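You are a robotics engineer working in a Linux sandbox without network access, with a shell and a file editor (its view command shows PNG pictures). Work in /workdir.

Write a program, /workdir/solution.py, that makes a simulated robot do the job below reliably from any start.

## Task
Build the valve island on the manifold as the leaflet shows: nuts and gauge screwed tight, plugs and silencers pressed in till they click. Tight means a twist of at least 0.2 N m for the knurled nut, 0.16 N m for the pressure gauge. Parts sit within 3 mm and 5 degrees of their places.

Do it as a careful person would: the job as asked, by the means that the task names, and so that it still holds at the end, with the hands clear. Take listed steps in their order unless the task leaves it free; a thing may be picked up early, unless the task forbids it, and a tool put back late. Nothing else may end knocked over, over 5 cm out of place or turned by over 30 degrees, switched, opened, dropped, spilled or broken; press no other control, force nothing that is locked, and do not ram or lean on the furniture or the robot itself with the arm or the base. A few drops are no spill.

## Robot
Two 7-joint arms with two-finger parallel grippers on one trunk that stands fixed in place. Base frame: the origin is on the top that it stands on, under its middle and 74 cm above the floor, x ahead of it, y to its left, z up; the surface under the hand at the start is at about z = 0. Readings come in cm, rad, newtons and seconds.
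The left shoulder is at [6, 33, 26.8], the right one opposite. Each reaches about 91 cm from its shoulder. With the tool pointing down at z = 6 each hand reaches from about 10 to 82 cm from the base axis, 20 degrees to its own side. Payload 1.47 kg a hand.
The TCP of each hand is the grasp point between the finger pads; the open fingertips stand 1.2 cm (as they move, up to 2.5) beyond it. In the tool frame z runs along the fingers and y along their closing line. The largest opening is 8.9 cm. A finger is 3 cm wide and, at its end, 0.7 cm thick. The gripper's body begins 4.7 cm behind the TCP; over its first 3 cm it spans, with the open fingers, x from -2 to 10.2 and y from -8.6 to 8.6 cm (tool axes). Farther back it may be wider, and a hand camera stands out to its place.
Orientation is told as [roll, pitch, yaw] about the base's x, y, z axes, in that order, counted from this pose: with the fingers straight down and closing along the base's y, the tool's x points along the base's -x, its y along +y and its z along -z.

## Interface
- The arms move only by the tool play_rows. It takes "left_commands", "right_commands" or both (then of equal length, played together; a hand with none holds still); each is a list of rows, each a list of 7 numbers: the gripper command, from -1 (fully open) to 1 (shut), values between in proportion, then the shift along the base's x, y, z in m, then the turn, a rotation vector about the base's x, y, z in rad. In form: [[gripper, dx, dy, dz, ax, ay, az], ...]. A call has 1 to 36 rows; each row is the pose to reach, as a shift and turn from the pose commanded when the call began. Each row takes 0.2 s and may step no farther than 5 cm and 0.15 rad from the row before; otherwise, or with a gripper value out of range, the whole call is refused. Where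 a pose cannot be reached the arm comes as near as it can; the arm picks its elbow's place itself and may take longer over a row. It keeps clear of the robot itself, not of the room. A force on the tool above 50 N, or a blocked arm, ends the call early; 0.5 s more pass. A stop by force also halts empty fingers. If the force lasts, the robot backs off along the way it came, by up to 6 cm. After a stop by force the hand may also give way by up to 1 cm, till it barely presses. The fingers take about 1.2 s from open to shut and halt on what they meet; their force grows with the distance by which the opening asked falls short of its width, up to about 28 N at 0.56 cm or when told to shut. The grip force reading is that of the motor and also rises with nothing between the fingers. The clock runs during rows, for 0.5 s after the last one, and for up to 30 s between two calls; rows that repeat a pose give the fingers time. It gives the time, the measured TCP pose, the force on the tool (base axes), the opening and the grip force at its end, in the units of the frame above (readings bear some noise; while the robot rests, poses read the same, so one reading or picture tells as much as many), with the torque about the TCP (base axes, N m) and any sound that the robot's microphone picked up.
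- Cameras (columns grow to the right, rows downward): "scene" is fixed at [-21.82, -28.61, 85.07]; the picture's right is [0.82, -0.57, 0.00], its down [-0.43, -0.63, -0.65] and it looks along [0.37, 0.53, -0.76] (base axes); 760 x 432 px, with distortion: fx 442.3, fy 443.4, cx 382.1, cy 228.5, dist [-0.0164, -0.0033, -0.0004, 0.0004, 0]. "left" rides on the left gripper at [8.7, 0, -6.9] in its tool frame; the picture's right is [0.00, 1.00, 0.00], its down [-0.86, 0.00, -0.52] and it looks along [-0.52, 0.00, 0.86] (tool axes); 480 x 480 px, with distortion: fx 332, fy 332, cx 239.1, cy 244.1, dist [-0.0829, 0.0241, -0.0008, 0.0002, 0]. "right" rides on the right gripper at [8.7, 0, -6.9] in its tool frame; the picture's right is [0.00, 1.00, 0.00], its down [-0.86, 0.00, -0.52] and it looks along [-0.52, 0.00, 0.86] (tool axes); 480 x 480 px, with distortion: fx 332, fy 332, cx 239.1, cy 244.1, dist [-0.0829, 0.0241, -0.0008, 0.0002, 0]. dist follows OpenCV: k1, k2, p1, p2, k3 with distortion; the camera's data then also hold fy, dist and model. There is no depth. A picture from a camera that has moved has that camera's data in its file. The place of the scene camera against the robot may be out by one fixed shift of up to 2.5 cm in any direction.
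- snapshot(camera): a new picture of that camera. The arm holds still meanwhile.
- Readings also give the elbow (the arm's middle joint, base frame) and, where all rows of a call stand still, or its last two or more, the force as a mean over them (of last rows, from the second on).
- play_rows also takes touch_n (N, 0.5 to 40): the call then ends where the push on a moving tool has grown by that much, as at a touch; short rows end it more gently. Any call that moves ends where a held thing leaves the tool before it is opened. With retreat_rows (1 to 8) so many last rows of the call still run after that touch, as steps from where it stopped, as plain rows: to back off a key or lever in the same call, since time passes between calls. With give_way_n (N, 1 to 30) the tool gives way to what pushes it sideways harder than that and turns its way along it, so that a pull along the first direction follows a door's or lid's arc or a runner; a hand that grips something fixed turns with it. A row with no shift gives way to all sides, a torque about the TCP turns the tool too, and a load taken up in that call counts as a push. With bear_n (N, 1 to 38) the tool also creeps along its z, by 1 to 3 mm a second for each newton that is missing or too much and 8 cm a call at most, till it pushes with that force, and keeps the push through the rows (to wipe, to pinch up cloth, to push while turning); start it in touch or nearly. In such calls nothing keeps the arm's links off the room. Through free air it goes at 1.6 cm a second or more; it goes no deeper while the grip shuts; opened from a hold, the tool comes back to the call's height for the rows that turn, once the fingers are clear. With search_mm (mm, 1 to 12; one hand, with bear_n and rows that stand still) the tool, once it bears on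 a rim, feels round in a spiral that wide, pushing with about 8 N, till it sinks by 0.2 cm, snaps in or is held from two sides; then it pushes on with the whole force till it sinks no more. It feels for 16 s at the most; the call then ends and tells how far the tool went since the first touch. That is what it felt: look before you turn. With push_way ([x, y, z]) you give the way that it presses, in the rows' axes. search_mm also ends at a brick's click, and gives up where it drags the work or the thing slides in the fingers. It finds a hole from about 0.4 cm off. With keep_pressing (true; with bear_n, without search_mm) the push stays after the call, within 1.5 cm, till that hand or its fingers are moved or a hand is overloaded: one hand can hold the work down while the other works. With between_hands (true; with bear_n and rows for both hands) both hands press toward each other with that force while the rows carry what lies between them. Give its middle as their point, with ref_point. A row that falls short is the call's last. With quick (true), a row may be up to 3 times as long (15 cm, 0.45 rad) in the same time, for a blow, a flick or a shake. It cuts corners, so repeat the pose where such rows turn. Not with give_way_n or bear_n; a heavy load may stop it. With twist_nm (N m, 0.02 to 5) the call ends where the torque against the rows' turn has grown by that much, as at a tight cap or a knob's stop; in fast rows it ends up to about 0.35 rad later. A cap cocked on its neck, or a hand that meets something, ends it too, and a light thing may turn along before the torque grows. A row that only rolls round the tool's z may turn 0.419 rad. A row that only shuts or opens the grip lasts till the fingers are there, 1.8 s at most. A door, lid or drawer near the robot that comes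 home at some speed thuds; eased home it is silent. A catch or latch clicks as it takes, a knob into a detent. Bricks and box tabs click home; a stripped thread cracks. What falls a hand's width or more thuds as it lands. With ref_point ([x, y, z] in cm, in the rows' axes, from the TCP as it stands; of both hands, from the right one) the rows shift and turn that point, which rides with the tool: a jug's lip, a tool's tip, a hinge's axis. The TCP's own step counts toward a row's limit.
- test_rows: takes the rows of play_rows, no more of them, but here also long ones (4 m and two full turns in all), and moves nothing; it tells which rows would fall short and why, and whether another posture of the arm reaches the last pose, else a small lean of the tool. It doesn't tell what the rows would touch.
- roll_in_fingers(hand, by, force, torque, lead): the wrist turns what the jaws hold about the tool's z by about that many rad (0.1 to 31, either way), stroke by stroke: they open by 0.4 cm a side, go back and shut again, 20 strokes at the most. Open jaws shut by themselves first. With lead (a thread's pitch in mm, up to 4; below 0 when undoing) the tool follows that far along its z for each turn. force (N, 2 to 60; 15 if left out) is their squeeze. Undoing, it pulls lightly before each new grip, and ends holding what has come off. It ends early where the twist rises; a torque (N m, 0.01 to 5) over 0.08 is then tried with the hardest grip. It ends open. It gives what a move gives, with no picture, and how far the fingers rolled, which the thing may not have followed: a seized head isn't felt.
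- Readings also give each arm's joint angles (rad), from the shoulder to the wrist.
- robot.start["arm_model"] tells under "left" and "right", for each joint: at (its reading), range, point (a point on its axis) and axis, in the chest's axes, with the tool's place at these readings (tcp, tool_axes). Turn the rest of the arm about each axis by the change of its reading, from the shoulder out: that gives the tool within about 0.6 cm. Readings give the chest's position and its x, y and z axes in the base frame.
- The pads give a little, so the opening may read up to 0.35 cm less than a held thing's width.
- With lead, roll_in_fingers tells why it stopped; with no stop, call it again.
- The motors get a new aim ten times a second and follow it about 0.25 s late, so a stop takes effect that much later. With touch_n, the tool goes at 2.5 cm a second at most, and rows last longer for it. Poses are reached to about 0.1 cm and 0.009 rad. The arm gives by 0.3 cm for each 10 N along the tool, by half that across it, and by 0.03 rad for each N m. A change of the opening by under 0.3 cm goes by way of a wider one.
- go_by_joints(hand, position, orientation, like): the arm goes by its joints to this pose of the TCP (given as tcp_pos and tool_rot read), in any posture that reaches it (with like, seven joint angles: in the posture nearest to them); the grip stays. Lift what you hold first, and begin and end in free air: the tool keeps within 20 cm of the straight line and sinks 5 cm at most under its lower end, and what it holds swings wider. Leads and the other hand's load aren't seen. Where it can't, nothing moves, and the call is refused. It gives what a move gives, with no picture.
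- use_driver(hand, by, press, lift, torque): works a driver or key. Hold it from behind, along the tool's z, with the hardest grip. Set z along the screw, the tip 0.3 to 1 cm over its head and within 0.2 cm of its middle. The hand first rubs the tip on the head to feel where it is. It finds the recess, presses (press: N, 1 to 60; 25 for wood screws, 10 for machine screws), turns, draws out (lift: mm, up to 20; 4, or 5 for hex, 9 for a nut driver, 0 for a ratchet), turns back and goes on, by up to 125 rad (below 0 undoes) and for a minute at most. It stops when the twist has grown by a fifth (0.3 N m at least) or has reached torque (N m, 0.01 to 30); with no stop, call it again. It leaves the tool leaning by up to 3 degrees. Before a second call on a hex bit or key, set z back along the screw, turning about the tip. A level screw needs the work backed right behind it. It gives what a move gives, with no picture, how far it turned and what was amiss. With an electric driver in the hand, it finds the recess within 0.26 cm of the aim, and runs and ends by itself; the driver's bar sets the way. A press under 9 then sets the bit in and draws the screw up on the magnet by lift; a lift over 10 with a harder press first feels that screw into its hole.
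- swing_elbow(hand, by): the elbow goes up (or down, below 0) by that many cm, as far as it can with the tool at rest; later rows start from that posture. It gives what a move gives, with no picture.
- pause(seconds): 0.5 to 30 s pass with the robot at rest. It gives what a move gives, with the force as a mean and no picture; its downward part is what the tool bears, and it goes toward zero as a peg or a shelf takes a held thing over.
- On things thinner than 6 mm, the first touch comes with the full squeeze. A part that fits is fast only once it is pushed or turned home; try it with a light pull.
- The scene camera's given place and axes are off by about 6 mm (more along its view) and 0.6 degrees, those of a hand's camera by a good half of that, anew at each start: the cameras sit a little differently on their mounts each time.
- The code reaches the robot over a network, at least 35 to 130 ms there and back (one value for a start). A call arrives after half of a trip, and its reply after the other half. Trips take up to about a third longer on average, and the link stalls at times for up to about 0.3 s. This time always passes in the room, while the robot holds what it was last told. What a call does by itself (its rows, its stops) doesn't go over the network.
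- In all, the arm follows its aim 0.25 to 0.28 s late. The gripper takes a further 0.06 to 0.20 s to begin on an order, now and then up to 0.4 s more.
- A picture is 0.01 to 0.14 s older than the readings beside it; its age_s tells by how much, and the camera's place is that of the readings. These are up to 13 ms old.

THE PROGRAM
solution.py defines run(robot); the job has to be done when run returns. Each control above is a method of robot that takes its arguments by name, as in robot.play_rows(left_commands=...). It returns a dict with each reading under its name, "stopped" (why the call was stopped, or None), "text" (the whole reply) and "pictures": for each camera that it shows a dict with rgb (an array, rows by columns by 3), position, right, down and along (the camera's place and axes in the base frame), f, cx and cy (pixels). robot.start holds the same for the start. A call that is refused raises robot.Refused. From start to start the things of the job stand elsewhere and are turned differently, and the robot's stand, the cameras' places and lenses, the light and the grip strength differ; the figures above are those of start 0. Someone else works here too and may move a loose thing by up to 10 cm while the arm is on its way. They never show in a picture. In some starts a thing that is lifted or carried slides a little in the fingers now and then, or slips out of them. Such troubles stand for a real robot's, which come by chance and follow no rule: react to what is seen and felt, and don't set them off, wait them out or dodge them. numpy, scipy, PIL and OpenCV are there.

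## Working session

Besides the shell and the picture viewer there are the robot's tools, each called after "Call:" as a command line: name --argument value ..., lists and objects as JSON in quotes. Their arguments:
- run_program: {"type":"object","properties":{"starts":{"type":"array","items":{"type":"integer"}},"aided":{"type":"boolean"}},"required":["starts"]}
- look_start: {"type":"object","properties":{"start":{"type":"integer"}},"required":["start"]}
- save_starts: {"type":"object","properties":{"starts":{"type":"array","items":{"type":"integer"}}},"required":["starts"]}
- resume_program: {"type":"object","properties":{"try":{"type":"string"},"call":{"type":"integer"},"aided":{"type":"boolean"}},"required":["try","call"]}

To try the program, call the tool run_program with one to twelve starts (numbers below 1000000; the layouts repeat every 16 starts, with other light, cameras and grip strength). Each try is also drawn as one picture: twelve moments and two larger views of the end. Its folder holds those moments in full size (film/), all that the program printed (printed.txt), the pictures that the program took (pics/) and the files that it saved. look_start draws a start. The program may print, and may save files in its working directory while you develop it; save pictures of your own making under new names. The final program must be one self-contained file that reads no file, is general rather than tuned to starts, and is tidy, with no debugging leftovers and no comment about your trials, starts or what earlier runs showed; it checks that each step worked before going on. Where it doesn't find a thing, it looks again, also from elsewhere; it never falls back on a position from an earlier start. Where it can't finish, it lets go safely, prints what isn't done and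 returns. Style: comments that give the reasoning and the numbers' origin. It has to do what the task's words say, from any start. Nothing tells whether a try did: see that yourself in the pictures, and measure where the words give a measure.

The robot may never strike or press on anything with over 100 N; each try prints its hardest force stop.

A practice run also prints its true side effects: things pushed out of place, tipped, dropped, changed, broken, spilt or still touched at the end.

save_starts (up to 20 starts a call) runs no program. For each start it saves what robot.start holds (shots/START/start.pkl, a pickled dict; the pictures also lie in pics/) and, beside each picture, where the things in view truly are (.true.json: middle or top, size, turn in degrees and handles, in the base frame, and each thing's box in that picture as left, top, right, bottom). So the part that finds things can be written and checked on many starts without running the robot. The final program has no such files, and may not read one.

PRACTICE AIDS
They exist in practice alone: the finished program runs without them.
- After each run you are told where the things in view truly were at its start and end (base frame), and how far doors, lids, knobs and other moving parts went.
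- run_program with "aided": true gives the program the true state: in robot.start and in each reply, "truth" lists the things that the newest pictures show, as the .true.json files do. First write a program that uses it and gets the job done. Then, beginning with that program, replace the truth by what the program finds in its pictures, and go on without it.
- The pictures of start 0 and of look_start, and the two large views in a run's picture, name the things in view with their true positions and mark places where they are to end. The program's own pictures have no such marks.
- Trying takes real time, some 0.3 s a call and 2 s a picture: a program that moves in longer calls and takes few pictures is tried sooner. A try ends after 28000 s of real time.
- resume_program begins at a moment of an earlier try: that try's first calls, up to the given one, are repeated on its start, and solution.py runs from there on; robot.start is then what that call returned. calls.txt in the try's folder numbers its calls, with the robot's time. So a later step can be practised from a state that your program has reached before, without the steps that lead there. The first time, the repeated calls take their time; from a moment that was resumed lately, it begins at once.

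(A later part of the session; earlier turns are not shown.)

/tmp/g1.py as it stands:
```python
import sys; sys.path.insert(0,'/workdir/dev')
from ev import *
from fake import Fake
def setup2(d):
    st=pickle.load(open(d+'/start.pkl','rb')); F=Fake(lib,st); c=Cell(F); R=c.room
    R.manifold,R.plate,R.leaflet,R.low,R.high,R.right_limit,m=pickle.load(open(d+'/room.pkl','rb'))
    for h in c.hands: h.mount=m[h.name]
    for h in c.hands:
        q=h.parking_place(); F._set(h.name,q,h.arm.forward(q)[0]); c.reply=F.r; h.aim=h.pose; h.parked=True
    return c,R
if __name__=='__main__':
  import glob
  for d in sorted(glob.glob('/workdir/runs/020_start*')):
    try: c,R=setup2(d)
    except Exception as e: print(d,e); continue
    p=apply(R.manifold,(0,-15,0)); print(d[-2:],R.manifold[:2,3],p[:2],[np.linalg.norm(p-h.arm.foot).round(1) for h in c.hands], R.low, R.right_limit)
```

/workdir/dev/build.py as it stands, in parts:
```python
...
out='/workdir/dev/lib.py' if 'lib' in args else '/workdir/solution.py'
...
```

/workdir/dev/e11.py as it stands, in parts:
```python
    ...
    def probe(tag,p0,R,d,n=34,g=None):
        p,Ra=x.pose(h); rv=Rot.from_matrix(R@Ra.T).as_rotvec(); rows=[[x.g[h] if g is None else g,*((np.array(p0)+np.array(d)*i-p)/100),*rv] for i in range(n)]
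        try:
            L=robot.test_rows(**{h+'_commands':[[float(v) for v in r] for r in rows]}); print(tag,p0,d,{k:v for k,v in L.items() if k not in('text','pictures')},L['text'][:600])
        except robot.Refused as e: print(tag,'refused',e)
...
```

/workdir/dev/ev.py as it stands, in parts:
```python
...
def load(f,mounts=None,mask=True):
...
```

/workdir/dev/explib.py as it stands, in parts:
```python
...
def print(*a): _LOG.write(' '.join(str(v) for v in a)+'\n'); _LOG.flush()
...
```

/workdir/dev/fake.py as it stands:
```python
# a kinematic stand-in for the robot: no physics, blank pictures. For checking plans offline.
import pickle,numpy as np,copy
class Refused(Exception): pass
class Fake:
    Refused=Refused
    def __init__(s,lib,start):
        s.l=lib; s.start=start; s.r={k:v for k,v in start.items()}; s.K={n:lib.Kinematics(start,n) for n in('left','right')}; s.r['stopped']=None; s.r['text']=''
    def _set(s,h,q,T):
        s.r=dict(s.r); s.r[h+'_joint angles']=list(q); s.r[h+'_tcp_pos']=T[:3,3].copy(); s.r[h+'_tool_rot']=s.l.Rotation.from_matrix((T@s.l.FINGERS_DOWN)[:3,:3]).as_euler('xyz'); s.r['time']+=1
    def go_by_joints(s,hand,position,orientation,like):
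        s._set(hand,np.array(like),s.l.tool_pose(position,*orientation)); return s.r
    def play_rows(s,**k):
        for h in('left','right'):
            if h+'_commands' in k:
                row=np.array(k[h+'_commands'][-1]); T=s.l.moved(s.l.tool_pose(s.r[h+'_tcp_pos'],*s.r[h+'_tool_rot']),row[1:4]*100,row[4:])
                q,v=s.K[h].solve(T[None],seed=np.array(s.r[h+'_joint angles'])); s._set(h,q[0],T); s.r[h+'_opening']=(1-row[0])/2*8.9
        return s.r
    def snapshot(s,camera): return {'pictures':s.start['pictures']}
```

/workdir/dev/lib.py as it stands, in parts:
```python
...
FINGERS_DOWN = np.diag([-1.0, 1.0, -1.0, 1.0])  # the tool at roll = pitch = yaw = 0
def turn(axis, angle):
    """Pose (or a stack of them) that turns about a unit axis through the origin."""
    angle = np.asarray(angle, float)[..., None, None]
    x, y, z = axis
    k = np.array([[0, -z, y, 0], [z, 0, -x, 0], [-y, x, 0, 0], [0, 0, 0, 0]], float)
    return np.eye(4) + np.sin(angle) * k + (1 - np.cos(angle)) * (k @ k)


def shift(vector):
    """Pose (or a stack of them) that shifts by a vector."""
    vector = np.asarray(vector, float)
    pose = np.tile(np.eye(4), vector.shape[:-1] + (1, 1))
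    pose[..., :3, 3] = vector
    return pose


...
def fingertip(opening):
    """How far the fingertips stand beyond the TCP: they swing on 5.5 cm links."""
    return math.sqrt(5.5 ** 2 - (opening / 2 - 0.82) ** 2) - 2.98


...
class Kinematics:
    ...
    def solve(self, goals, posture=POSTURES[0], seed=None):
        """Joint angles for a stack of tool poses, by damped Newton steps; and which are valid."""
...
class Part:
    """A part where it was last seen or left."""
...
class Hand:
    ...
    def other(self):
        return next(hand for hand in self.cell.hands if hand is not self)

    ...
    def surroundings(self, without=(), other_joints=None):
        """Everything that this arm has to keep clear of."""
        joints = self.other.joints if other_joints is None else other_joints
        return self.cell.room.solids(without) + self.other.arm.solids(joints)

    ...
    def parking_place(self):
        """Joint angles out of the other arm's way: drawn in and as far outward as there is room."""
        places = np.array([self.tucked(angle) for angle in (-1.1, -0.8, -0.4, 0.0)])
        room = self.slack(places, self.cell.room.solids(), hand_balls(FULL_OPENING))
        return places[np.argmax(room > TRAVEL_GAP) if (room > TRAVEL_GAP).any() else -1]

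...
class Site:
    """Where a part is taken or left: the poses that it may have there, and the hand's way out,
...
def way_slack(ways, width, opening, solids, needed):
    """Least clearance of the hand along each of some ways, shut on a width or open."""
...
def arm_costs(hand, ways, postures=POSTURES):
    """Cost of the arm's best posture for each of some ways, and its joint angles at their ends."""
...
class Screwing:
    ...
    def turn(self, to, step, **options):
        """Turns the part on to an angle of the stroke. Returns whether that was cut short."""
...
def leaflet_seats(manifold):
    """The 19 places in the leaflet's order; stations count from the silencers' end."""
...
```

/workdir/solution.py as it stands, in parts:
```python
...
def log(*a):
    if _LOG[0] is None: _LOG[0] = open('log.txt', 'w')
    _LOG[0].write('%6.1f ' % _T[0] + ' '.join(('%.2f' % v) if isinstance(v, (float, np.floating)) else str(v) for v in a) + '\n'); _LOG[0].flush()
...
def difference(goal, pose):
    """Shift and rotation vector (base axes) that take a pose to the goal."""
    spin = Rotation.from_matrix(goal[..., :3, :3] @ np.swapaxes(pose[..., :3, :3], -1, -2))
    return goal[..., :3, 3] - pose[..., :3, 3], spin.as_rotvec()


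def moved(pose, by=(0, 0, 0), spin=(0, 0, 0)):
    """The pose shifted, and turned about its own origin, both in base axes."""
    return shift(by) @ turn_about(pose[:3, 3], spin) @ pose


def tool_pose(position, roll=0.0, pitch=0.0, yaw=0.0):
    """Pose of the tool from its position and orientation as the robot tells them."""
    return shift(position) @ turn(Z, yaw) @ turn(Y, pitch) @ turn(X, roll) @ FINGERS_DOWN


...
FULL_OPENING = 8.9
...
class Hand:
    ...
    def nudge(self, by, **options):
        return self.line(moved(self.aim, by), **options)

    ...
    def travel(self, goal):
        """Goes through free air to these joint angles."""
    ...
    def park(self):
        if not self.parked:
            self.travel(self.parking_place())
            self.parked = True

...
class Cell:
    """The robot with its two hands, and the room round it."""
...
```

```bash
cd /workdir; export OMP_NUM_THREADS=1 OPENBLAS_NUM_THREADS=1; cat > /tmp/g3.py <<'E'
import sys; sys.path.insert(0,'/tmp')
from g1 import *
for d in ('47','44'):
  c,R=setup2('/workdir/runs/020_start'+d)
  seats=leaflet_seats(R.manifold)
  for s in seats: p=Part(s.kind,s.pose,20); p.fitted=True; s.part=p; R.parts.append(p)
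  seat=seats[-1]; width=4.2
  rolls = turn(Z, -np.arange(32) * math.pi / 16)
  tools = seat.pose @ shift((0,0,1.9)) @ rolls @ FINGERS_DOWN @ shift(-fingertip(width) * Z)
  ways = Site(None, 3.5, 4.0).ways(tools)
  print('hand slack',way_slack(ways, width, 5.1, R.solids([seat.part]), -5))
  h=c.right
  solids=h.surroundings(other_joints=h.other.parking_place())
  for post in [(a*s,t) for t in (False,True) for a in (0.5,0.7,0.8,0.9,1.0,1.1) for s in (1,-1)]:
    cs,js=arm_costs(h,ways,[post])
    q,v=h.arm.solve(ways[0],post)
    print(post,'cost',cs[[4,7,10,20,23,26]],q[7],js[7])
E
python /tmp/g3.py; grep -h "upright" runs/020_start{44,54,55,48,53}/log.txt | tail -12
```

```text
hand slack [-0.29 -0.81 -1.09 -0.55  0.65  0.65  0.65  0.65  0.65  0.65  0.65  0.65 -0.41 -1.31 -1.4  -1.31 -0.29 -0.81 -1.09 -0.55  0.65  0.65  0.65  0.65  0.65  0.65  0.65  0.65 -0.41 -1.31 -1.4  -1.31]
(0.5, False) cost [inf inf inf inf inf inf] [-0.46 -0.74  0.5   3.15  0.5   0.73 -2.23] [0. 0. 0. 0. 0. 0. 0.]
(-0.5, False) cost [inf inf inf inf inf inf] [ 0.16 -0.74 -0.5   3.15 -0.5   0.73 -1.6 ] [0. 0. 0. 0. 0. 0. 0.]
(0.7, False) cost [inf inf inf inf inf inf] [-0.59 -0.79  0.7   3.13  0.69  0.8  -2.35] [0. 0. 0. 0. 0. 0. 0.]
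(-0.7, False) cost [inf inf inf inf inf inf] [ 0.29 -0.79 -0.7   3.13 -0.69  0.8  -1.48] [0. 0. 0. 0. 0. 0. 0.]
(0.8, False) cost [inf inf inf inf inf inf] [-0.67 -0.83  0.8   3.12  0.79  0.85 -2.41] [0. 0. 0. 0. 0. 0. 0.]
(-0.8, False) cost [inf inf inf inf inf inf] [ 0.37 -0.83 -0.8   3.12 -0.79  0.85 -1.42] [0. 0. 0. 0. 0. 0. 0.]
(0.9, False) cost [inf inf inf inf inf inf] [-0.74 -0.89  0.9   3.11  0.88  0.91 -2.47] [0. 0. 0. 0. 0. 0. 0.]
(-0.9, False) cost [inf inf inf inf inf inf] [ 0.44 -0.89 -0.9   3.11 -0.88  0.91 -1.35] [0. 0. 0. 0. 0. 0. 0.]
(1.0, False) cost [inf inf inf inf inf inf] [-0.82 -0.97  1.    3.1   0.98  0.99 -2.54] [0. 0. 0. 0. 0. 0. 0.]
(-1.0, False) cost [4.52 4.25 4.24 4.26 4.51 5.41] [ 0.52 -0.97 -1.    3.1  -0.98  0.99 -1.29] [ 1.06 -1.8  -1.    2.91 -1.06  1.92 -0.91]
(1.1, False) cost [inf inf inf inf inf inf] [-0.9  -1.07  1.1   3.08  1.07  1.1  -2.61] [0. 0. 0. 0. 0. 0. 0.]
(-1.1, False) cost [inf inf inf inf inf inf] [ 0.6  -1.07 -1.1   3.08 -1.07  1.1  -1.22] [0. 0. 0. 0. 0. 0. 0.]
(0.5, True) cost [inf inf inf inf inf inf] [-0.67 -0.06  0.5   2.66 -3.09 -0.53  1.16] [0. 0. 0. 0. 0. 0. 0.]
(-0.5, True) cost [inf inf inf inf inf inf] [ 0.37 -0.06 -0.5   2.66  3.09 -0.53  1.3 ] [0. 0. 0. 0. 0. 0. 0.]
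(0.7, True) cost [inf inf inf inf inf inf] [-0.88 -0.07  0.7   2.66 -3.06 -0.53  1.12] [0. 0. 0. 0. 0. 0. 0.]
(-0.7, True) cost [inf inf inf inf inf inf] [ 0.58 -0.07 -0.7   2.66  3.06 -0.53  1.33] [0. 0. 0. 0. 0. 0. 0.]
(0.8, True) cost [inf inf inf inf inf inf] [-0.99 -0.07  0.8   2.66 -3.04 -0.53  1.1 ] [0. 0. 0. 0. 0. 0. 0.]
(-0.8, True) cost [inf inf inf inf inf inf] [ 0.69 -0.07 -0.8   2.66  3.04 -0.53  1.36] [0. 0. 0. 0. 0. 0. 0.]
(0.9, True) cost [inf inf inf inf inf inf] [-1.1  -0.08  0.9   2.66 -3.01 -0.53  1.06] [0. 0. 0. 0. 0. 0. 0.]
(-0.9, True) cost [inf inf inf inf inf inf] [ 0.8  -0.08 -0.9   2.66  3.01 -0.53  1.39] [0. 0. 0. 0. 0. 0. 0.]
(1.0, True) cost [ inf 4.37 4.37  inf 6.16 5.25] [-1.22 -0.1   1.    2.67 -2.98 -0.53  1.02] [-1.56 -0.69  1.    2.67 -2.46 -1.01  0.29]
(-1.0, True) cost [4.37 5.09 5.99 5.26 4.37 4.36] [ 0.92 -0.1  -1.    2.67  2.98 -0.53  1.44] [ 1.26 -0.69 -1.    2.67  2.46 -1.01  2.17]
(1.1, True) cost [inf inf inf inf inf inf] [-1.34 -0.12  1.1   2.67 -2.93 -0.54  0.95] [0. 0. 0. 0. 0. 0. 0.]
(-1.1, True) cost [inf inf inf inf inf inf] [ 1.04 -0.12 -1.1   2.67  2.93 -0.54  1.5 ] [0. 0. 0. 0. 0. 0. 0.]
hand slack [-0.29 -0.81 -1.09 -0.55  0.65  0.65  0.65  0.65  0.65  0.65  0.65  0.65 -0.41 -1.31 -1.4  -1.31 -0.29 -0.81 -1.09 -0.55  0.65  0.65  0.65  0.65  0.65  0.65  0.65  0.65 -0.41 -1.31 -1.4  -1.31]
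(0.5, False) cost [inf inf inf inf inf inf] [ 0.01 -0.67  0.5   3.12  0.49  0.69 -1.74] [0. 0. 0. 0. 0. 0. 0.]
(-0.5, False) cost [inf inf inf inf inf inf] [ 0.66 -0.67 -0.5   3.12 -0.49  0.69 -1.12] [0. 0. 0. 0. 0. 0. 0.]
(0.7, False) cost [inf inf inf inf inf inf] [-0.13 -0.72  0.7   3.1   0.67  0.76 -1.86] [0. 0. 0. 0. 0. 0. 0.]
(-0.7, False) cost [inf inf inf inf inf inf] [ 0.81 -0.72 -0.7   3.1  -0.67  0.76 -1.  ] [0. 0. 0. 0. 0. 0. 0.]
(0.8, False) cost [5.46 4.54 4.18 4.16 4.17 4.35] [-0.21 -0.76  0.8   3.09  0.76  0.8  -1.92] [-0.44 -1.19  0.8   2.96  0.76  1.33 -2.07]
(-0.8, False) cost [3.71 3.7  3.7  3.72 4.49 5.4 ] [ 0.88 -0.76 -0.8   3.09 -0.76  0.8  -0.94] [ 1.11 -1.19 -0.8   2.96 -0.76  1.33 -0.79]
(0.9, False) cost [5.94 5.03 4.57 4.54 4.55 4.63] [-0.29 -0.82  0.9   3.08  0.86  0.86 -1.99] [-0.58 -1.33  0.9   2.94  0.87  1.46 -2.18]
(-0.9, False) cost [3.82 3.81 3.81 3.83 4.7   inf] [ 0.96 -0.82 -0.9   3.08 -0.86  0.86 -0.87] [ 1.25 -1.33 -0.9   2.94 -0.87  1.46 -0.68]
(1.0, False) cost [inf inf inf inf inf inf] [-0.37 -0.89  1.    3.07  0.95  0.93 -2.05] [0. 0. 0. 0. 0. 0. 0.]
(-1.0, False) cost [3.94 3.93 3.93 4.02 4.92  inf] [ 1.04 -0.89 -1.    3.07 -0.95  0.93 -0.81] [ 1.46 -1.61 -1.    2.9  -1.02  1.74 -0.51]
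(1.1, False) cost [inf inf inf inf inf inf] [-0.45 -0.99  1.1   3.05  1.05  1.04 -2.12] [0. 0. 0. 0. 0. 0. 0.]
(-1.1, False) cost [inf inf inf inf inf inf] [ 1.12 -1.   -1.1   3.05 -1.05  1.04 -0.74] [0. 0. 0. 0. 0. 0. 0.]
(0.5, True) cost [inf inf inf inf inf inf] [-0.17 -0.02  0.5   2.63 -3.12 -0.53  1.68] [0. 0. 0. 0. 0. 0. 0.]
(-0.5, True) cost [inf inf inf inf inf inf] [ 0.85 -0.02 -0.5   2.63  3.12 -0.53  1.74] [0. 0. 0. 0. 0. 0. 0.]
(0.7, True) cost [inf inf inf inf inf inf] [-0.38 -0.03  0.7   2.63 -3.11 -0.53  1.67] [0. 0. 0. 0. 0. 0. 0.]
(-0.7, True) cost [inf inf inf inf inf inf] [ 1.05 -0.03 -0.7   2.63  3.11 -0.53  1.75] [0. 0. 0. 0. 0. 0. 0.]
(0.8, True) cost [inf inf inf inf inf inf] [-0.48 -0.03  0.8   2.63 -3.1  -0.53  1.66] [0. 0. 0. 0. 0. 0. 0.]
(-0.8, True) cost [inf inf inf inf inf inf] [ 1.15 -0.03 -0.8   2.63  3.1  -0.53  1.76] [0. 0. 0. 0. 0. 0. 0.]
(0.9, True) cost [inf inf inf inf inf inf] [-0.58 -0.03  0.9   2.63 -3.09 -0.53  1.65] [0. 0. 0. 0. 0. 0. 0.]
(-0.9, True) cost [inf inf inf inf inf inf] [ 1.26 -0.03 -0.9   2.63  3.09 -0.53  1.77] [0. 0. 0. 0. 0. 0. 0.]
(1.0, True) cost [inf inf inf inf inf inf] [-0.69 -0.04  1.    2.63 -3.08 -0.53  1.63] [0. 0. 0. 0. 0. 0. 0.]
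(-1.0, True) cost [inf inf inf inf inf inf] [ 1.36 -0.04 -1.    2.63  3.08 -0.53  1.79] [0. 0. 0. 0. 0. 0. 0.]
(1.1, True) cost [inf inf inf inf inf inf] [-0.79 -0.05  1.1   2.63 -3.06 -0.54  1.61] [0. 0. 0. 0. 0. 0. 0.]
(-1.1, True) cost [inf inf inf inf inf inf] [ 1.47 -0.04 -1.1   2.63  3.06 -0.54  1.81] [0. 0. 0. 0. 0. 0. 0.]
 865.5    upright right cost 0.70 span 0 [ 1.26  0.35  0.    1.66  0.    1.13 -0.12]
 878.4    upright left cost 3.27 span 16 [ 0.59 -0.98  0.    2.88  0.    1.24  1.58]
1027.0    upright left cost 2.10 span 16 [ 0.78 -0.8   0.    2.8   0.    1.14  1.38]
1215.3    upright left cost 3.84 span 0 [ 1.1  -0.88 -0.5   2.71  2.74 -1.27 -1.66]
1276.7    upright left cost 2.74 span 0 [ 1.4  -0.78 -0.5   2.67  2.77 -1.21 -1.58]
1405.5    upright left cost 2.55 span 0 [ 1.53 -0.59 -0.5   2.56  2.84 -1.12  1.24]
1605.1    upright left cost 4.13 span 6 [ 1.01 -0.53  0.    2.81  0.    0.86  0.03]
 534.5    upright left cost 2.11 span 16 [ 0.02 -0.67  0.    2.73 -0.    1.08  1.4 ]
 766.5    upright left cost 2.11 span 16 [ 0.22 -0.64  0.    2.71 -0.    1.07  1.4 ]
 900.4    upright left cost 2.04 span 16 [ 0.41 -0.56  0.    2.66 -0.    1.04  1.39]
1029.7    upright left cost 2.10 span 16 [ 0.57 -0.46  0.    2.59 -0.    1.01  1.35]
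1414.5    upright left cost 4.12 span 6 [ 0.77 -0.28  0.    2.62 -0.    0.8  -0.22]
```

```bash
cd /workdir; grep -n "SEAT gauge" -A28 runs/020_start55/log.txt | cut -c1-290; echo; grep -n "SEAT coil of station 3" -A28 runs/020_start51/log.txt | cut -c1-290
```

```text
1170:1662.5 SEAT gauge
1171-1662.5    plan gauge [ 16.24 -29.75   2.1 ] tilt 90 sharp 11 RESTAGE left cost 15.9 w4.2 2.5 at [ 16.11 -29.77   3.55] lean 30 open 5.4 q [1.19 0.79 0.   1.29 0.54 1.24 1.12] | 1.4 at [39.91 23.91  3.55] lean 30 open 5.0 q [-0.02  0.14  0.    2.25  0.38  1.18  0.54]
1172-1671.4      r go dq 0.01 [43.99, -32.22, 27.11] err [-0.    0.1  -0.02] F [-0.2, 0.1, 0.3] Tz -0.01 op 2.37 0.10 q3,7 0.02 -0.61  
1173-1673.6      r go dq 0.01 [18.54, -57.83, 40.87] err [-0.11  0.07  0.02] F [0.0, -0.4, 0.0] Tz 0.00 op 2.37 0.20 q3,7 0.00 -0.01  
1174-1676.7      l go dq 0.14 [53.9, 24.7, 32.15] err [-0.09  0.11 -0.02] F [-0.6, -0.2, -0.9] Tz -0.02 op 2.37 0.00 q3,7 0.14 0.56  
1175-1679.8      l go dq 0.01 [19.63, -29.17, 10.84] err [0.06 0.03 0.03] F [0.2, 0.4, 0.7] Tz 0.03 op 2.37 0.10 q3,7 -0.01 1.12  
1176-1682.4      l rows2  [19.56, -29.2, 10.81] err [-0.01  0.   -0.  ] F [-0.1, 0.0, -0.2] Tz 0.01 op 5.36 0.00 q3,7 -0.01 1.12  
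1177-1682.4    picture 101 left hover
1178-1682.4    seen True sharp 11 
1179-1682.4    plan gauge [ 16.24 -29.75   2.1 ] tilt 90 sharp 11 RESTAGE left cost 15.2 w4.2 1.8 at [ 16.11 -29.77   3.55] lean 30 open 5.4 q [1.19 0.79 0.   1.29 0.54 1.24 1.12] | 1.4 at [37.91 16.09  3.55] lean 30 open 5.0 q [ 0.57  0.32  0.    1.98 -0.11  1.36 -0.16]
1180-1686.5      l rows1  [19.52, -29.2, 10.82] err [-0.05  0.    0.01] F [-0.2, -0.5, 0.1] Tz 0.00 op 5.36 0.10 q3,7 -0.01 1.12  
1181-1690.0      l rows14 {'touch_n': 6} [16.34, -29.61, 5.3] err [0. 0. 0.] F [1.4, -0.3, 0.5] Tz -0.01 op 5.36 0.00 q3,7 0.02 1.10  ["left hand out of reach, approached as far as the arm can: row 14 (row 14: the arm would meet the robot's body; short by 0.6 cm and 0.0 rad)"]
1182-1691.6      l rows3  [19.63, -29.32, 10.92] err [ 0.06 -0.12  0.11] F [0.5, 0.2, 0.1] Tz 0.00 op 5.36 0.10 q3,7 0.01 1.13  
1183-1691.6 TROUBLE the fingers met something on their way to the gauge
1184-1691.6    plan gauge [ 16.24 -29.75   2.1 ] tilt 90 sharp 5 RESTAGE left cost 15.2 w4.2 1.8 at [ 16.11 -29.77   3.55] lean 30 open 5.4 q [1.19 0.79 0.   1.29 0.54 1.24 1.12] | 1.4 at [37.91 16.09  3.55] lean 30 open 5.0 q [ 0.57  0.32  0.    1.98 -0.11  1.36 -0.16]
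1185-1697.7      l go dq 0.01 [20.1, -29.44, 8.44] err [ 0.02 -0.01  0.06] F [0.9, -0.1, 0.1] Tz 0.00 op 5.36 0.10 q3,7 -0.01 0.99  
1186-1697.7    picture 102 left look
1187-1703.0      l go dq 0.02 [21.03, -25.43, 9.85] err [0.03 0.02 0.03] F [0.4, 0.1, 0.2] Tz 0.00 op 5.36 0.00 q3,7 -0.02 -2.15  
1188-1703.0    picture 103 left look
1189-1703.0    plan gauge [ 16.3  -29.79   2.1 ] tilt 90 sharp 13 RESTAGE left cost 15.6 w4.2 2.2 at [ 16.18 -29.81   3.55] lean 30 open 5.4 q [1.19 0.8  0.   1.27 0.54 1.25 1.11] | 1.4 at [37.91 16.09  3.55] lean 30 open 5.0 q [ 0.57  0.32  0.    1.98 -0.11  1.36 -0.16]
1190-1713.2      l go dq 0.03 [19.64, -29.29, 10.77] err [ 0.    0.01 -0.04] F [-0.5, -0.5, 0.9] Tz -0.01 op 5.36 0.00 q3,7 -0.03 1.10  
1191-1713.2    picture 104 left hover
1192-1713.2    seen True sharp 13 
1193-1713.2    plan gauge [ 16.3  -29.79   2.1 ] tilt 90 sharp 13 RESTAGE left cost 15.2 w4.2 1.8 at [ 16.18 -29.81   3.55] lean 30 open 5.4 q [1.19 0.8  0.   1.27 0.54 1.25 1.11] | 1.4 at [37.91 16.09  3.55] lean 30 open 5.0 q [ 0.57  0.32  0.    1.98 -0.11  1.36 -0.16]
1194-1717.6      l rows1  [19.64, -29.3, 10.79] err [ 0.   -0.   -0.02] F [0.6, -0.2, 0.4] Tz -0.02 op 5.36 0.10 q3,7 -0.03 1.11  
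1195-1721.1      l rows14 {'touch_n': 6} [16.4, -29.78, 5.27] err [0. 0. 0.] F [0.3, 0.7, 0.2] Tz -0.01 op 5.36 0.10 q3,7 -0.00 1.09  ["left hand out of reach, approached as far as the arm can: row 14 (row 14: the arm would meet the robot's body; short by 0.5 cm and 0.0 rad)"]
1196-1722.7      l rows3  [19.71, -29.53, 10.82] err [ 0.07 -0.23  0.01] F [0.0, -0.1, 0.7] Tz 0.02 op 5.36 0.00 q3,7 -0.01 1.11  
1197-1722.7 TROUBLE the fingers met something on their way to the gauge
1198-1722.7    plan gauge [ 16.3  -29.79   2.1 ] tilt 90 sharp 5 RESTAGE left cost 15.2 w4.2 1.8 at [ 16.18 -29.81   3.55] lean 30 open 5.4 q [1.19 0.8  0.   1.27 0.54 1.25 1.11] | 1.4 at [37.91 16.09  3.55] lean 30 open 5.0 q [ 0.57  0.32  0.    1.98 -0.11  1.36 -0.16]

637: 667.2 SEAT coil of station 3
638- 667.2    plan coil [17.42 26.07  1.38] tilt 0 sharp 17 direct left cost 5.0 w2.8 4.0 at [18.23 26.54  3.08] lean 0 open 4.0 q [ 1.23 -0.54 -0.5   2.85  2.79 -0.81 -1.58] | 0.4 at [32.13 21.2   8.88] lean 0 open 3.6 q [ 0.42 -0.59  0.    2.73  0.    1.01  0.42]
639- 667.2    plan coil [24.5  42.18  1.38] tilt 0 sharp 11 direct left cost 5.6 w2.8 3.4 at [25.35 44.86  3.34] lean 0 open 4.0 q [-0.04 -0.87 -0.6   2.98 -0.54  1.01 -2.02] | 0.2 at [28.38 21.2   9.14] lean 0 open 3.6 q [ 0.49 -0.75  0.    2.81  0.    1.08  0.49]
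640- 671.2      l go dq 0.01 [44.93, 16.66, 29.95] err [ 0.03 -0.04  0.04] F [0.2, 0.8, 0.6] Tz -0.01 op 3.57 0.10 q3,7 -0.25 -0.64  
641- 673.6      l go dq 0.01 [18.18, 26.53, 16.23] err [-0.05 -0.01 -0.05] F [-0.1, 0.0, -0.2] Tz -0.02 op 3.57 0.10 q3,7 -0.49 -1.47  
642- 674.6      l go dq 0.02 [18.25, 26.49, 11.28] err [ 0.02 -0.05 -0.  ] F [0.2, 0.2, 0.3] Tz -0.03 op 3.57 0.00 q3,7 -0.51 -1.56  
643- 675.9      l rows2  [18.21, 26.52, 11.29] err [-0.02 -0.02  0.01] F [0.9, -0.1, -0.8] Tz 0.01 op 3.95 0.10 q3,7 -0.50 -1.55  
644- 675.9    picture 47 left hover
645- 675.9    seen True sharp 17 TRUTH off [ 0.06 -0.06 -0.02] dyaw 0.2 tilt 0.0/0
646- 675.9    plan coil [17.46 26.04  1.38] tilt 0 sharp 17 direct left cost 4.9 w2.8 3.4 at [18.27 26.51  3.08] lean 0 open 4.0 q [ 1.23 -0.54 -0.5   2.85  2.8  -0.81 -1.58] | 1.0 at [32.13 21.2   8.88] lean 0 open 3.6 q [ 0.42 -0.59  0.    2.73  0.    1.01  0.42]
647- 677.8      l rows1  [18.27, 26.44, 11.28] err [-0.   -0.07 -0.  ] F [-0.2, 0.1, 0.1] Tz 0.00 op 3.95 0.00 q3,7 -0.51 -1.56  
648- 681.3      l rows14 {'touch_n': 6} [18.3, 26.55, 4.32] err [0.03 0.04 0.04] F [-0.8, -0.2, -0.3] Tz -0.01 op 3.95 0.10 q3,7 -0.66 -1.60  
649- 682.3      l rows5 {'touch_n': 6} [18.34, 26.53, 4.34] err [0. 0. 0.] F [0.0, -0.2, 0.0] Tz -0.01 op 3.95 0.00 q3,7 -0.66 -1.60  ["left hand out of reach, approached as far as the arm can: row 2 (row 2: the arm would meet the robot's body; short by 0.5 cm and 0.0 rad)"]
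650- 683.5      l rows3  [18.36, 26.65, 11.12] err [ 0.09  0.14 -0.16] F [-0.3, -0.8, -0.8] Tz -0.01 op 3.95 0.10 q3,7 -0.52 -1.55  
651- 683.5 TROUBLE the fingers met something on their way to the coil
652- 683.5    plan coil [24.5  42.18  1.38] tilt 0 sharp 11 direct left cost 6.4 w2.8 3.7 at [25.35 44.86  3.34] lean 0 open 4.0 q [-0.04 -0.87 -0.6   2.98 -0.54  1.01 -2.02] | 0.7 at [28.38 21.2   9.14] lean 0 open 3.6 q [ 0.49 -0.75  0.    2.81  0.    1.08  0.49]
653- 683.5    plan coil [17.46 26.04  1.38] tilt 0 sharp 5 direct left cost 5.0 w2.8 3.4 at [18.27 26.51  3.08] lean 0 open 4.0 q [ 1.23 -0.54 -0.5   2.85  2.8  -0.81 -1.58] | 1.0 at [32.13 21.2   8.88] lean 0 open 3.6 q [ 0.42 -0.59  0.    2.73  0.    1.01  0.42]
654- 683.5    picture 48 left hover
655- 683.5    seen True sharp 17 TRUTH off [ 0.06 -0.04 -0.02] dyaw 0.2 tilt 0.0/0
656- 683.5    plan coil [17.46 26.06  1.38] tilt 0 sharp 17 direct left cost 5.0 w2.8 3.4 at [18.27 26.53  3.08] lean 0 open 4.0 q [ 1.23 -0.54 -0.5   2.85  2.79 -0.81 -1.58] | 1.0 at [32.13 21.2   8.88] lean 0 open 3.6 q [ 0.42 -0.59  0.    2.73  0.    1.01  0.42]
657- 686.5      l rows1  [18.31, 26.49, 11.12] err [ 0.04 -0.04 -0.16] F [0.0, 0.6, 0.0] Tz -0.01 op 3.95 0.20 q3,7 -0.52 -1.55  
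658- 689.9      l rows14 {'touch_n': 6} [18.2, 26.49, 4.58] err [0. 0. 0.] F [0.3, 0.7, 0.0] Tz 0.01 op 3.95 0.00 q3,7 -0.65 -1.58  ["left hand out of reach, approached as far as the arm can: row 14 (row 14: the arm would meet the robot's body; short by 0.3 cm and 0.0 rad)"]
659- 691.1      l rows3  [18.41, 26.71, 11.35] err [0.14 0.18 0.07] F [0.0, -0.2, 0.6] Tz -0.02 op 3.95 0.00 q3,7 -0.52 -1.56  
660- 691.1 TROUBLE the fingers met something on their way to the coil
661- 691.1    plan coil [24.5  42.18  1.38] tilt 0 sharp 11 direct left cost 6.4 w2.8 3.7 at [25.35 44.86  3.34] lean 0 open 4.0 q [-0.04 -0.87 -0.6   2.98 -0.54  1.01 -2.02] | 0.7 at [28.38 21.2   9.14] lean 0 open 3.6 q [ 0.49 -0.75  0.    2.81  0.    1.08  0.49]
662- 691.1    plan coil [17.46 26.06  1.38] tilt 0 sharp 5 direct left cost 5.0 w2.8 3.4 at [18.27 26.53  3.08] lean 0 open 4.0 q [ 1.23 -0.54 -0.5   2.85  2.79 -0.81 -1.58] | 1.0 at [32.13 21.2   8.88] lean 0 open 3.6 q [ 0.42 -0.59  0.    2.73  0.    1.01  0.42]
663- 691.1    picture 49 left hover
664- 691.1    seen True sharp 17 TRUTH off [ 0.03 -0.05 -0.02] dyaw 0.2 tilt 0.0/0
665- 691.1    plan coil [17.43 26.05  1.38] tilt 0 sharp 17 direct left cost 5.0 w2.8 3.4 at [18.24 26.52  3.08] lean 0 open 4.0 q [ 1.23 -0.54 -0.5   2.85  2.79 -0.81 -1.58] | 1.0 at [32.13 21.2   8.88] lean 0 open 3.6 q [ 0.42 -0.59  0.    2.73  0.    1.01  0.42]
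```

```bash
cd /workdir; cat dev/build.py; grep -h "out of reach" runs/01[89]*/log.txt runs/020*/log.txt | sed 's/.*row [0-9]*: //' | cut -c1-60 | sed 's/short by.*//' | sort | uniq -c; grep -c "out of reach" runs/020*/log.txt
cat > dev/e20.py <<'E'
def run(robot):
    cell = Cell(robot)
    pickle.dump(dict(robot.start), open('start.pkl', 'wb'))
    for hand in cell.hands:
        if hand.pose[2, 3] < 34: hand.nudge((0, 0, 35 - hand.pose[2, 3]), touch_n=8)
    for hand in sorted(cell.hands, key=lambda hand: -hand.pose[1, 3] * hand.arm.side): hand.park()
    rng = np.random.default_rng(int(abs(robot.start['left_tcp_pos'][0])*1000)); out = []
    hand = cell.left
    for centre, ready, n in (((6, 33, 0), (30, 20, 33), 130), ((6, -33, 0), (30, -20, 33), 130), ((0, 0, 0), (30, 5, 33), 100)):
        q, v = hand.arm.solve(tool_pose(ready, yaw=0.0)[None]); hand.travel(q[0])
        done = 0
        while done < n:
            a = rng.uniform(-1.3, 1.3) if centre[1] == 0 else rng.uniform(-1.2, 1.2) if centre[1] > 0 else rng.uniform(-0.2, 1.5)
            d = np.array([math.cos(a), math.sin(a), 0]); z = rng.uniform(2.5, 5); op = rng.choice([3.0, 4.0, 5.4])
            lean = rng.choice([0, 0, 0.26, 0.52, 0.8]); la = a + rng.uniform(-1.2, 1.2)
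            R = turn(np.array([-math.sin(la), math.cos(la), 0]), lean) @ tool_pose((0, 0, 0), yaw=rng.uniform(-2.6, 2.6))
            rs = np.arange(24, 6.9, -0.5)[:34]
            poses = [shift(np.array(centre) + r * d + z * Z) @ R for r in rs]
            poses = [moved(poses[0], 15 * Z)] + poses
            rows = []
            for pose in poses:
                by, spin = difference(pose, hand.aim); rows.append([float(v) for v in (1 - 2 * op / FULL_OPENING, *by / 100, *spin)])
            try: r = robot.test_rows(left_commands=rows); text = r['text']
            except robot.Refused as e: text = 'REFUSED ' + str(e)
            out.append((centre, op, np.array(poses), text, hand.other.joints, hand.opening)); done += 1
            if done < 4: log(text, list(r.keys()))
        pickle.dump(out, open('probe.pkl', 'wb'))
    hand.park()
E
python dev/build.py dev/e20.py; tail -5 solution.py
```

```text
import sys,glob,re,os
# build.py [final] [extra script] [-x prefix ...]
args=sys.argv[1:]; final='final' in args
parts=sorted(glob.glob('/workdir/dev/src/*.py'))
upto=[a for a in args if a.isdigit()]
if upto: parts=[p for p in parts if int(os.path.basename(p)[:2])<=int(upto[0])]
if final: parts=[p for p in parts if 'debug' not in p]
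src=''.join(open(p).read() for p in parts+[a for a in args if a.endswith('.py')])
if final: src=''.join(l for l in src.splitlines(True) if '#DBG' not in l)
out='/workdir/dev/lib.py' if 'lib' in args else '/workdir/solution.py'
open(out,'w').write(src.rstrip()+'\n'); compile(src,out,'exec'); print(out,src.count('\n'),'lines')
     32 the arm would meet the robot's body; 
runs/020_start44/log.txt:0
runs/020_start45/log.txt:0
runs/020_start46/log.txt:0
runs/020_start47/log.txt:0
runs/020_start48/log.txt:0
runs/020_start49/log.txt:0
runs/020_start50/log.txt:0
runs/020_start51/log.txt:15
runs/020_start52/log.txt:0
runs/020_start53/log.txt:2
runs/020_start54/log.txt:0
runs/020_start55/log.txt:15
/workdir/solution.py 2564 lines
            except robot.Refused as e: text = 'REFUSED ' + str(e)
            out.append((centre, op, np.array(poses), text, hand.other.joints, hand.opening)); done += 1
            if done < 4: log(text, list(r.keys()))
        pickle.dump(out, open('probe.pkl', 'wb'))
    hand.park()
```

Call:
run_program --starts '[55,51]' --aided true

```text
start 55: the program ran to its end; ended at 54 s after 371 calls; force stops 0; side effects: none; picture: runs/022_start55/film.png
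truly, at the start (base frame, cm): blue lift valve middle [41.5, -7.0, 1.8], turned -66.0 degrees; black coil middle [39.1, 3.7, 1.4], turned -85.0 degrees; gold stroke valve middle [27.2, 21.2, 1.8], turned 27.0 degrees; black coil middle [21.0, 37.0, 1.4], turned -55.0 degrees; gold stroke valve middle [8.6, 7.9, 1.8], turned 122.0 degrees; black coil middle [42.0, 14.2, 1.4], turned 16.0 degrees; blue lift valve middle [11.6, 16.9, 1.8], turned -55.0 degrees; black coil middle [40.4, 27.7, 1.4], turned -1.0 degrees; knurled nut middle [24.2, -35.7, 2.8], turned -87.0 degrees; grey plug middle [42.5, -50.4, 1.6], turned -84.0 degrees; knurled nut middle [24.2, -46.8, 2.8], turned -91.0 degrees; grey plug middle [32.8, -58.7, 1.8], turned 171.0 degrees; knurled nut middle [29.5, -43.7, 2.8], turned -116.0 degrees; knurled nut middle [35.8, -49.1, 2.8], turned -58.0 degrees; grey plug middle [33.9, -27.5, 1.6], turned -63.0 degrees; white silencer middle [31.3, -32.1, 2.3], turned -150.0 degrees
truly, at the end (base frame, cm): blue lift valve middle [41.5, -7.0, 1.8], turned -66.0 degrees; black coil middle [39.1, 3.7, 1.4], turned -85.0 degrees; gold stroke valve middle [27.2, 21.2, 1.8], turned 27.0 degrees; black coil middle [21.0, 37.0, 1.4], turned -55.0 degrees; gold stroke valve middle [8.6, 7.9, 1.8], turned 122.0 degrees; black coil middle [42.0, 14.2, 1.4], turned 16.0 degrees; blue lift valve middle [11.6, 16.9, 1.8], turned -55.0 degrees; black coil middle [40.4, 27.7, 1.4], turned -1.0 degrees; knurled nut middle [24.2, -35.7, 2.8], turned -87.0 degrees; grey plug middle [42.5, -50.4, 1.6], turned -84.0 degrees; knurled nut middle [24.2, -46.8, 2.8], turned -91.0 degrees; grey plug middle [32.8, -58.7, 1.8], turned 171.0 degrees; knurled nut middle [29.5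, -43.7, 2.8], turned -116.0 degrees; grey plug middle [15.1, -49.0, 1.6], turned 130.0 degrees; knurled nut middle [35.8, -49.1, 2.8], turned -58.0 degrees; grey plug middle [33.9, -27.5, 1.6], turned -63.0 degrees

start 51: the program ran to its end; ended at 70 s after 370 calls; force stops 0; side effects: none; picture: runs/022_start51/film.png
truly, at the start (base frame, cm): blue lift valve middle [38.4, 54.1, 1.8], turned 23.0 degrees; black coil middle [17.4, 26.1, 1.4], turned -60.0 degrees; gold stroke valve middle [39.5, 37.5, 1.8], turned 25.0 degrees; black coil middle [24.5, 42.2, 1.4], turned 163.0 degrees; gold stroke valve middle [18.7, 58.9, 1.8], turned 82.0 degrees; black coil middle [36.7, 70.5, 1.4], turned -148.0 degrees; blue lift valve middle [49.0, 42.2, 1.8], turned -77.0 degrees; black coil middle [54.0, 58.6, 1.4], turned -119.0 degrees; knurled nut middle [37.0, -1.1, 2.8], turned -85.0 degrees; grey plug middle [48.5, -2.5, 1.6], turned -150.0 degrees; knurled nut middle [39.7, -9.8, 2.8], turned -73.0 degrees; grey plug middle [43.6, 17.1, 1.6], turned -33.0 degrees; knurled nut middle [31.7, -3.9, 2.8], turned -105.0 degrees; grey plug middle [40.2, 11.0, 1.6], turned -82.0 degrees; knurled nut middle [34.6, -14.1, 2.8], turned -78.0 degrees; grey plug middle [23.0, -3.2, 1.6], turned 163.0 degrees
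truly, at the end (base frame, cm): blue lift valve middle [38.4, 54.1, 1.8], turned 23.0 degrees; gold stroke valve middle [39.5, 37.5, 1.8], turned 25.0 degrees; black coil middle [24.5, 42.2, 1.4], turned 163.0 degrees; black coil middle [36.7, 70.5, 1.4], turned -148.0 degrees; blue lift valve middle [49.0, 42.2, 1.8], turned -77.0 degrees; black coil middle [54.0, 58.6, 1.4], turned -119.0 degrees; knurled nut middle [37.0, -1.1, 2.8], turned -85.0 degrees; grey plug middle [48.5, -2.5, 1.6], turned -150.0 degrees; knurled nut middle [39.7, -9.8, 2.8], turned -73.0 degrees; grey plug middle [43.6, 17.1, 1.6], turned -33.0 degrees; knurled nut middle [31.7, -3.9, 2.8], turned -105.0 degrees; grey plug middle [40.2, 11.0, 1.6], turned -82.0 degrees; knurled nut middle [34.6, -14.1, 2.8], turned -78.0 degrees; grey plug middle [23.0, -3.2, 1.6], turned 163.0 degrees; white silencer middle [22.1, 7.0, 2.3], turned 158.0 degrees; white silencer middle [7.4, 7.1, 2.3], turned 167.0 degrees
```

```bash
cd /workdir; grep -v " go dq" runs/022_start55/log.txt | cut -c1-900 | head -12; python - <<'E'
import pickle,re,collections
for s in (55,51):
    P=pickle.load(open('runs/022_start%d/probe.pkl'%s,'rb'))
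    c=collections.Counter(re.sub(r'[0-9.]+','N',m) for p in P for m in set(re.findall(r'row \d+: ([^;]*);',p[3])))
    print(len(P),c)
E
```

```text
   2.8      l rows3 {'touch_n': 8} [38.82, -4.04, 35.04] err [-0.1   0.26  0.04] F [0.2, 0.7, -0.2] Tz -0.02 op 8.89 0.10 q3,7 0.18 -2.29  
   5.5      r rows3 {'touch_n': 8} [55.1, -32.95, 34.83] err [ 0.12  0.08 -0.17] F [-0.1, 0.7, -0.4] Tz -0.02 op 8.87 0.00 q3,7 -1.40 -2.67  
  19.5 left hand would fall short: row 28, 29, 30, 31, 32, 33, 34, 35 (row 28: the arm would meet the robot's body; short by 0.4 cm and 0.0 rad; no clear posture reaches the last pose from here) ['stopped', 'text', 'left hand would fall short', 'truth', 'pictures']
  19.5 left hand would fall short: row 30, 31, 32, 33, 34, 35 (row 30: the arm would meet the robot's body; short by 0.3 cm and 0.0 rad; no clear posture reaches the last pose from here) ['stopped', 'text', 'left hand would fall short', 'truth', 'pictures']
  19.5 left hand would fall short: row 23, 24, 25, 26, 27, 28, 29, 30, 31, 32, 33, 34, 35 (row 23: the arm would meet the robot's body; short by 0.3 cm and 0.0 rad; no clear posture reaches the last pose from here) ['stopped', 'text', 'left hand would fall short', 'truth', 'pictures']
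  31.1 left hand would fall short: row 1, 2, 19, 20, 21, 22, 23, 24, 25, 26, 27, 28, 29, 30, 31, 32, 33, 34, 35 (row 1: the arm is stretched; short by 2.9 cm and 0.209 rad; no clear posture reaches the last pose from here) ['stopped', 'text', 'left hand would fall short', 'truth', 'pictures']
  31.1 left hand would fall short: row 20, 21, 22, 23, 24, 25, 26, 27, 28, 29, 30, 31, 32, 33, 34, 35 (row 20: the arm would meet the other arm; short by 0.8 cm and 0.0 rad; no clear posture reaches the last pose from here) ['stopped', 'text', 'left hand would fall short', 'truth', 'pictures']
  31.1 left hand would fall short: row 17, 18, 19, 20, 21, 22, 23, 24, 25, 26, 27, 28, 29, 30, 31, 32, 33, 34, 35 (row 17: the arm would meet the other arm; short by 0.5 cm and 0.0 rad; no clear posture reaches the last pose from here) ['stopped', 'text', 'left hand would fall short', 'truth', 'pictures']
  43.0 left hand would fall short: row 1, 2, 3, 4, 5, 6, 7, 8, 9, 10, 11, 12, 13, 14 (row 1: the arm would meet the robot's body; short by 2.7 cm and 0.105 rad; another posture of the arm reaches the last pose) ['stopped', 'text', 'left hand would fall short', 'truth', 'pictures']
  43.0 left hand would fall short: row 1, 2, 3, 4, 5, 6, 7, 8, 9, 10, 11, 12, 13, 14, 15, 16, 17, 18, 19, 20, 21, 22, 23, 24, 25, 26, 27, 28, 29, 30, 31, 32, 33, 34, 35 (row 1: the arm would meet the other arm; short by 12.9 cm and 0.681 rad; another posture of the arm reaches the last pose) ['stopped', 'text', 'left hand would fall short', 'truth', 'pictures']
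  43.0 left hand would fall short: row 35 (row 35: the arm would meet the robot's body; short by 0.4 cm and 0.0 rad; no clear posture reaches the last pose from here; it does with the tool turned by [-0.14, 0.209, 0.035] rad about the base axes) ['stopped', 'text', 'left hand would fall short', 'truth', 'pictures']
360 Counter({"the arm would meet the robot's body": 166, 'joint N, N at its end (N is at the shoulder)': 79, 'the arm would meet the other arm': 51, 'joint N at its end (N is at the shoulder)': 26, 'the arm is stretched': 19, 'joint N, N, N at its end (N is at the shoulder)': 4})
360 Counter({"the arm would meet the robot's body": 192, 'the arm would meet the other arm': 77, 'joint N, N at its end (N is at the shoulder)': 58, 'joint N at its end (N is at the shoulder)': 26, 'joint N, N, N at its end (N is at the shoulder)': 1})
```

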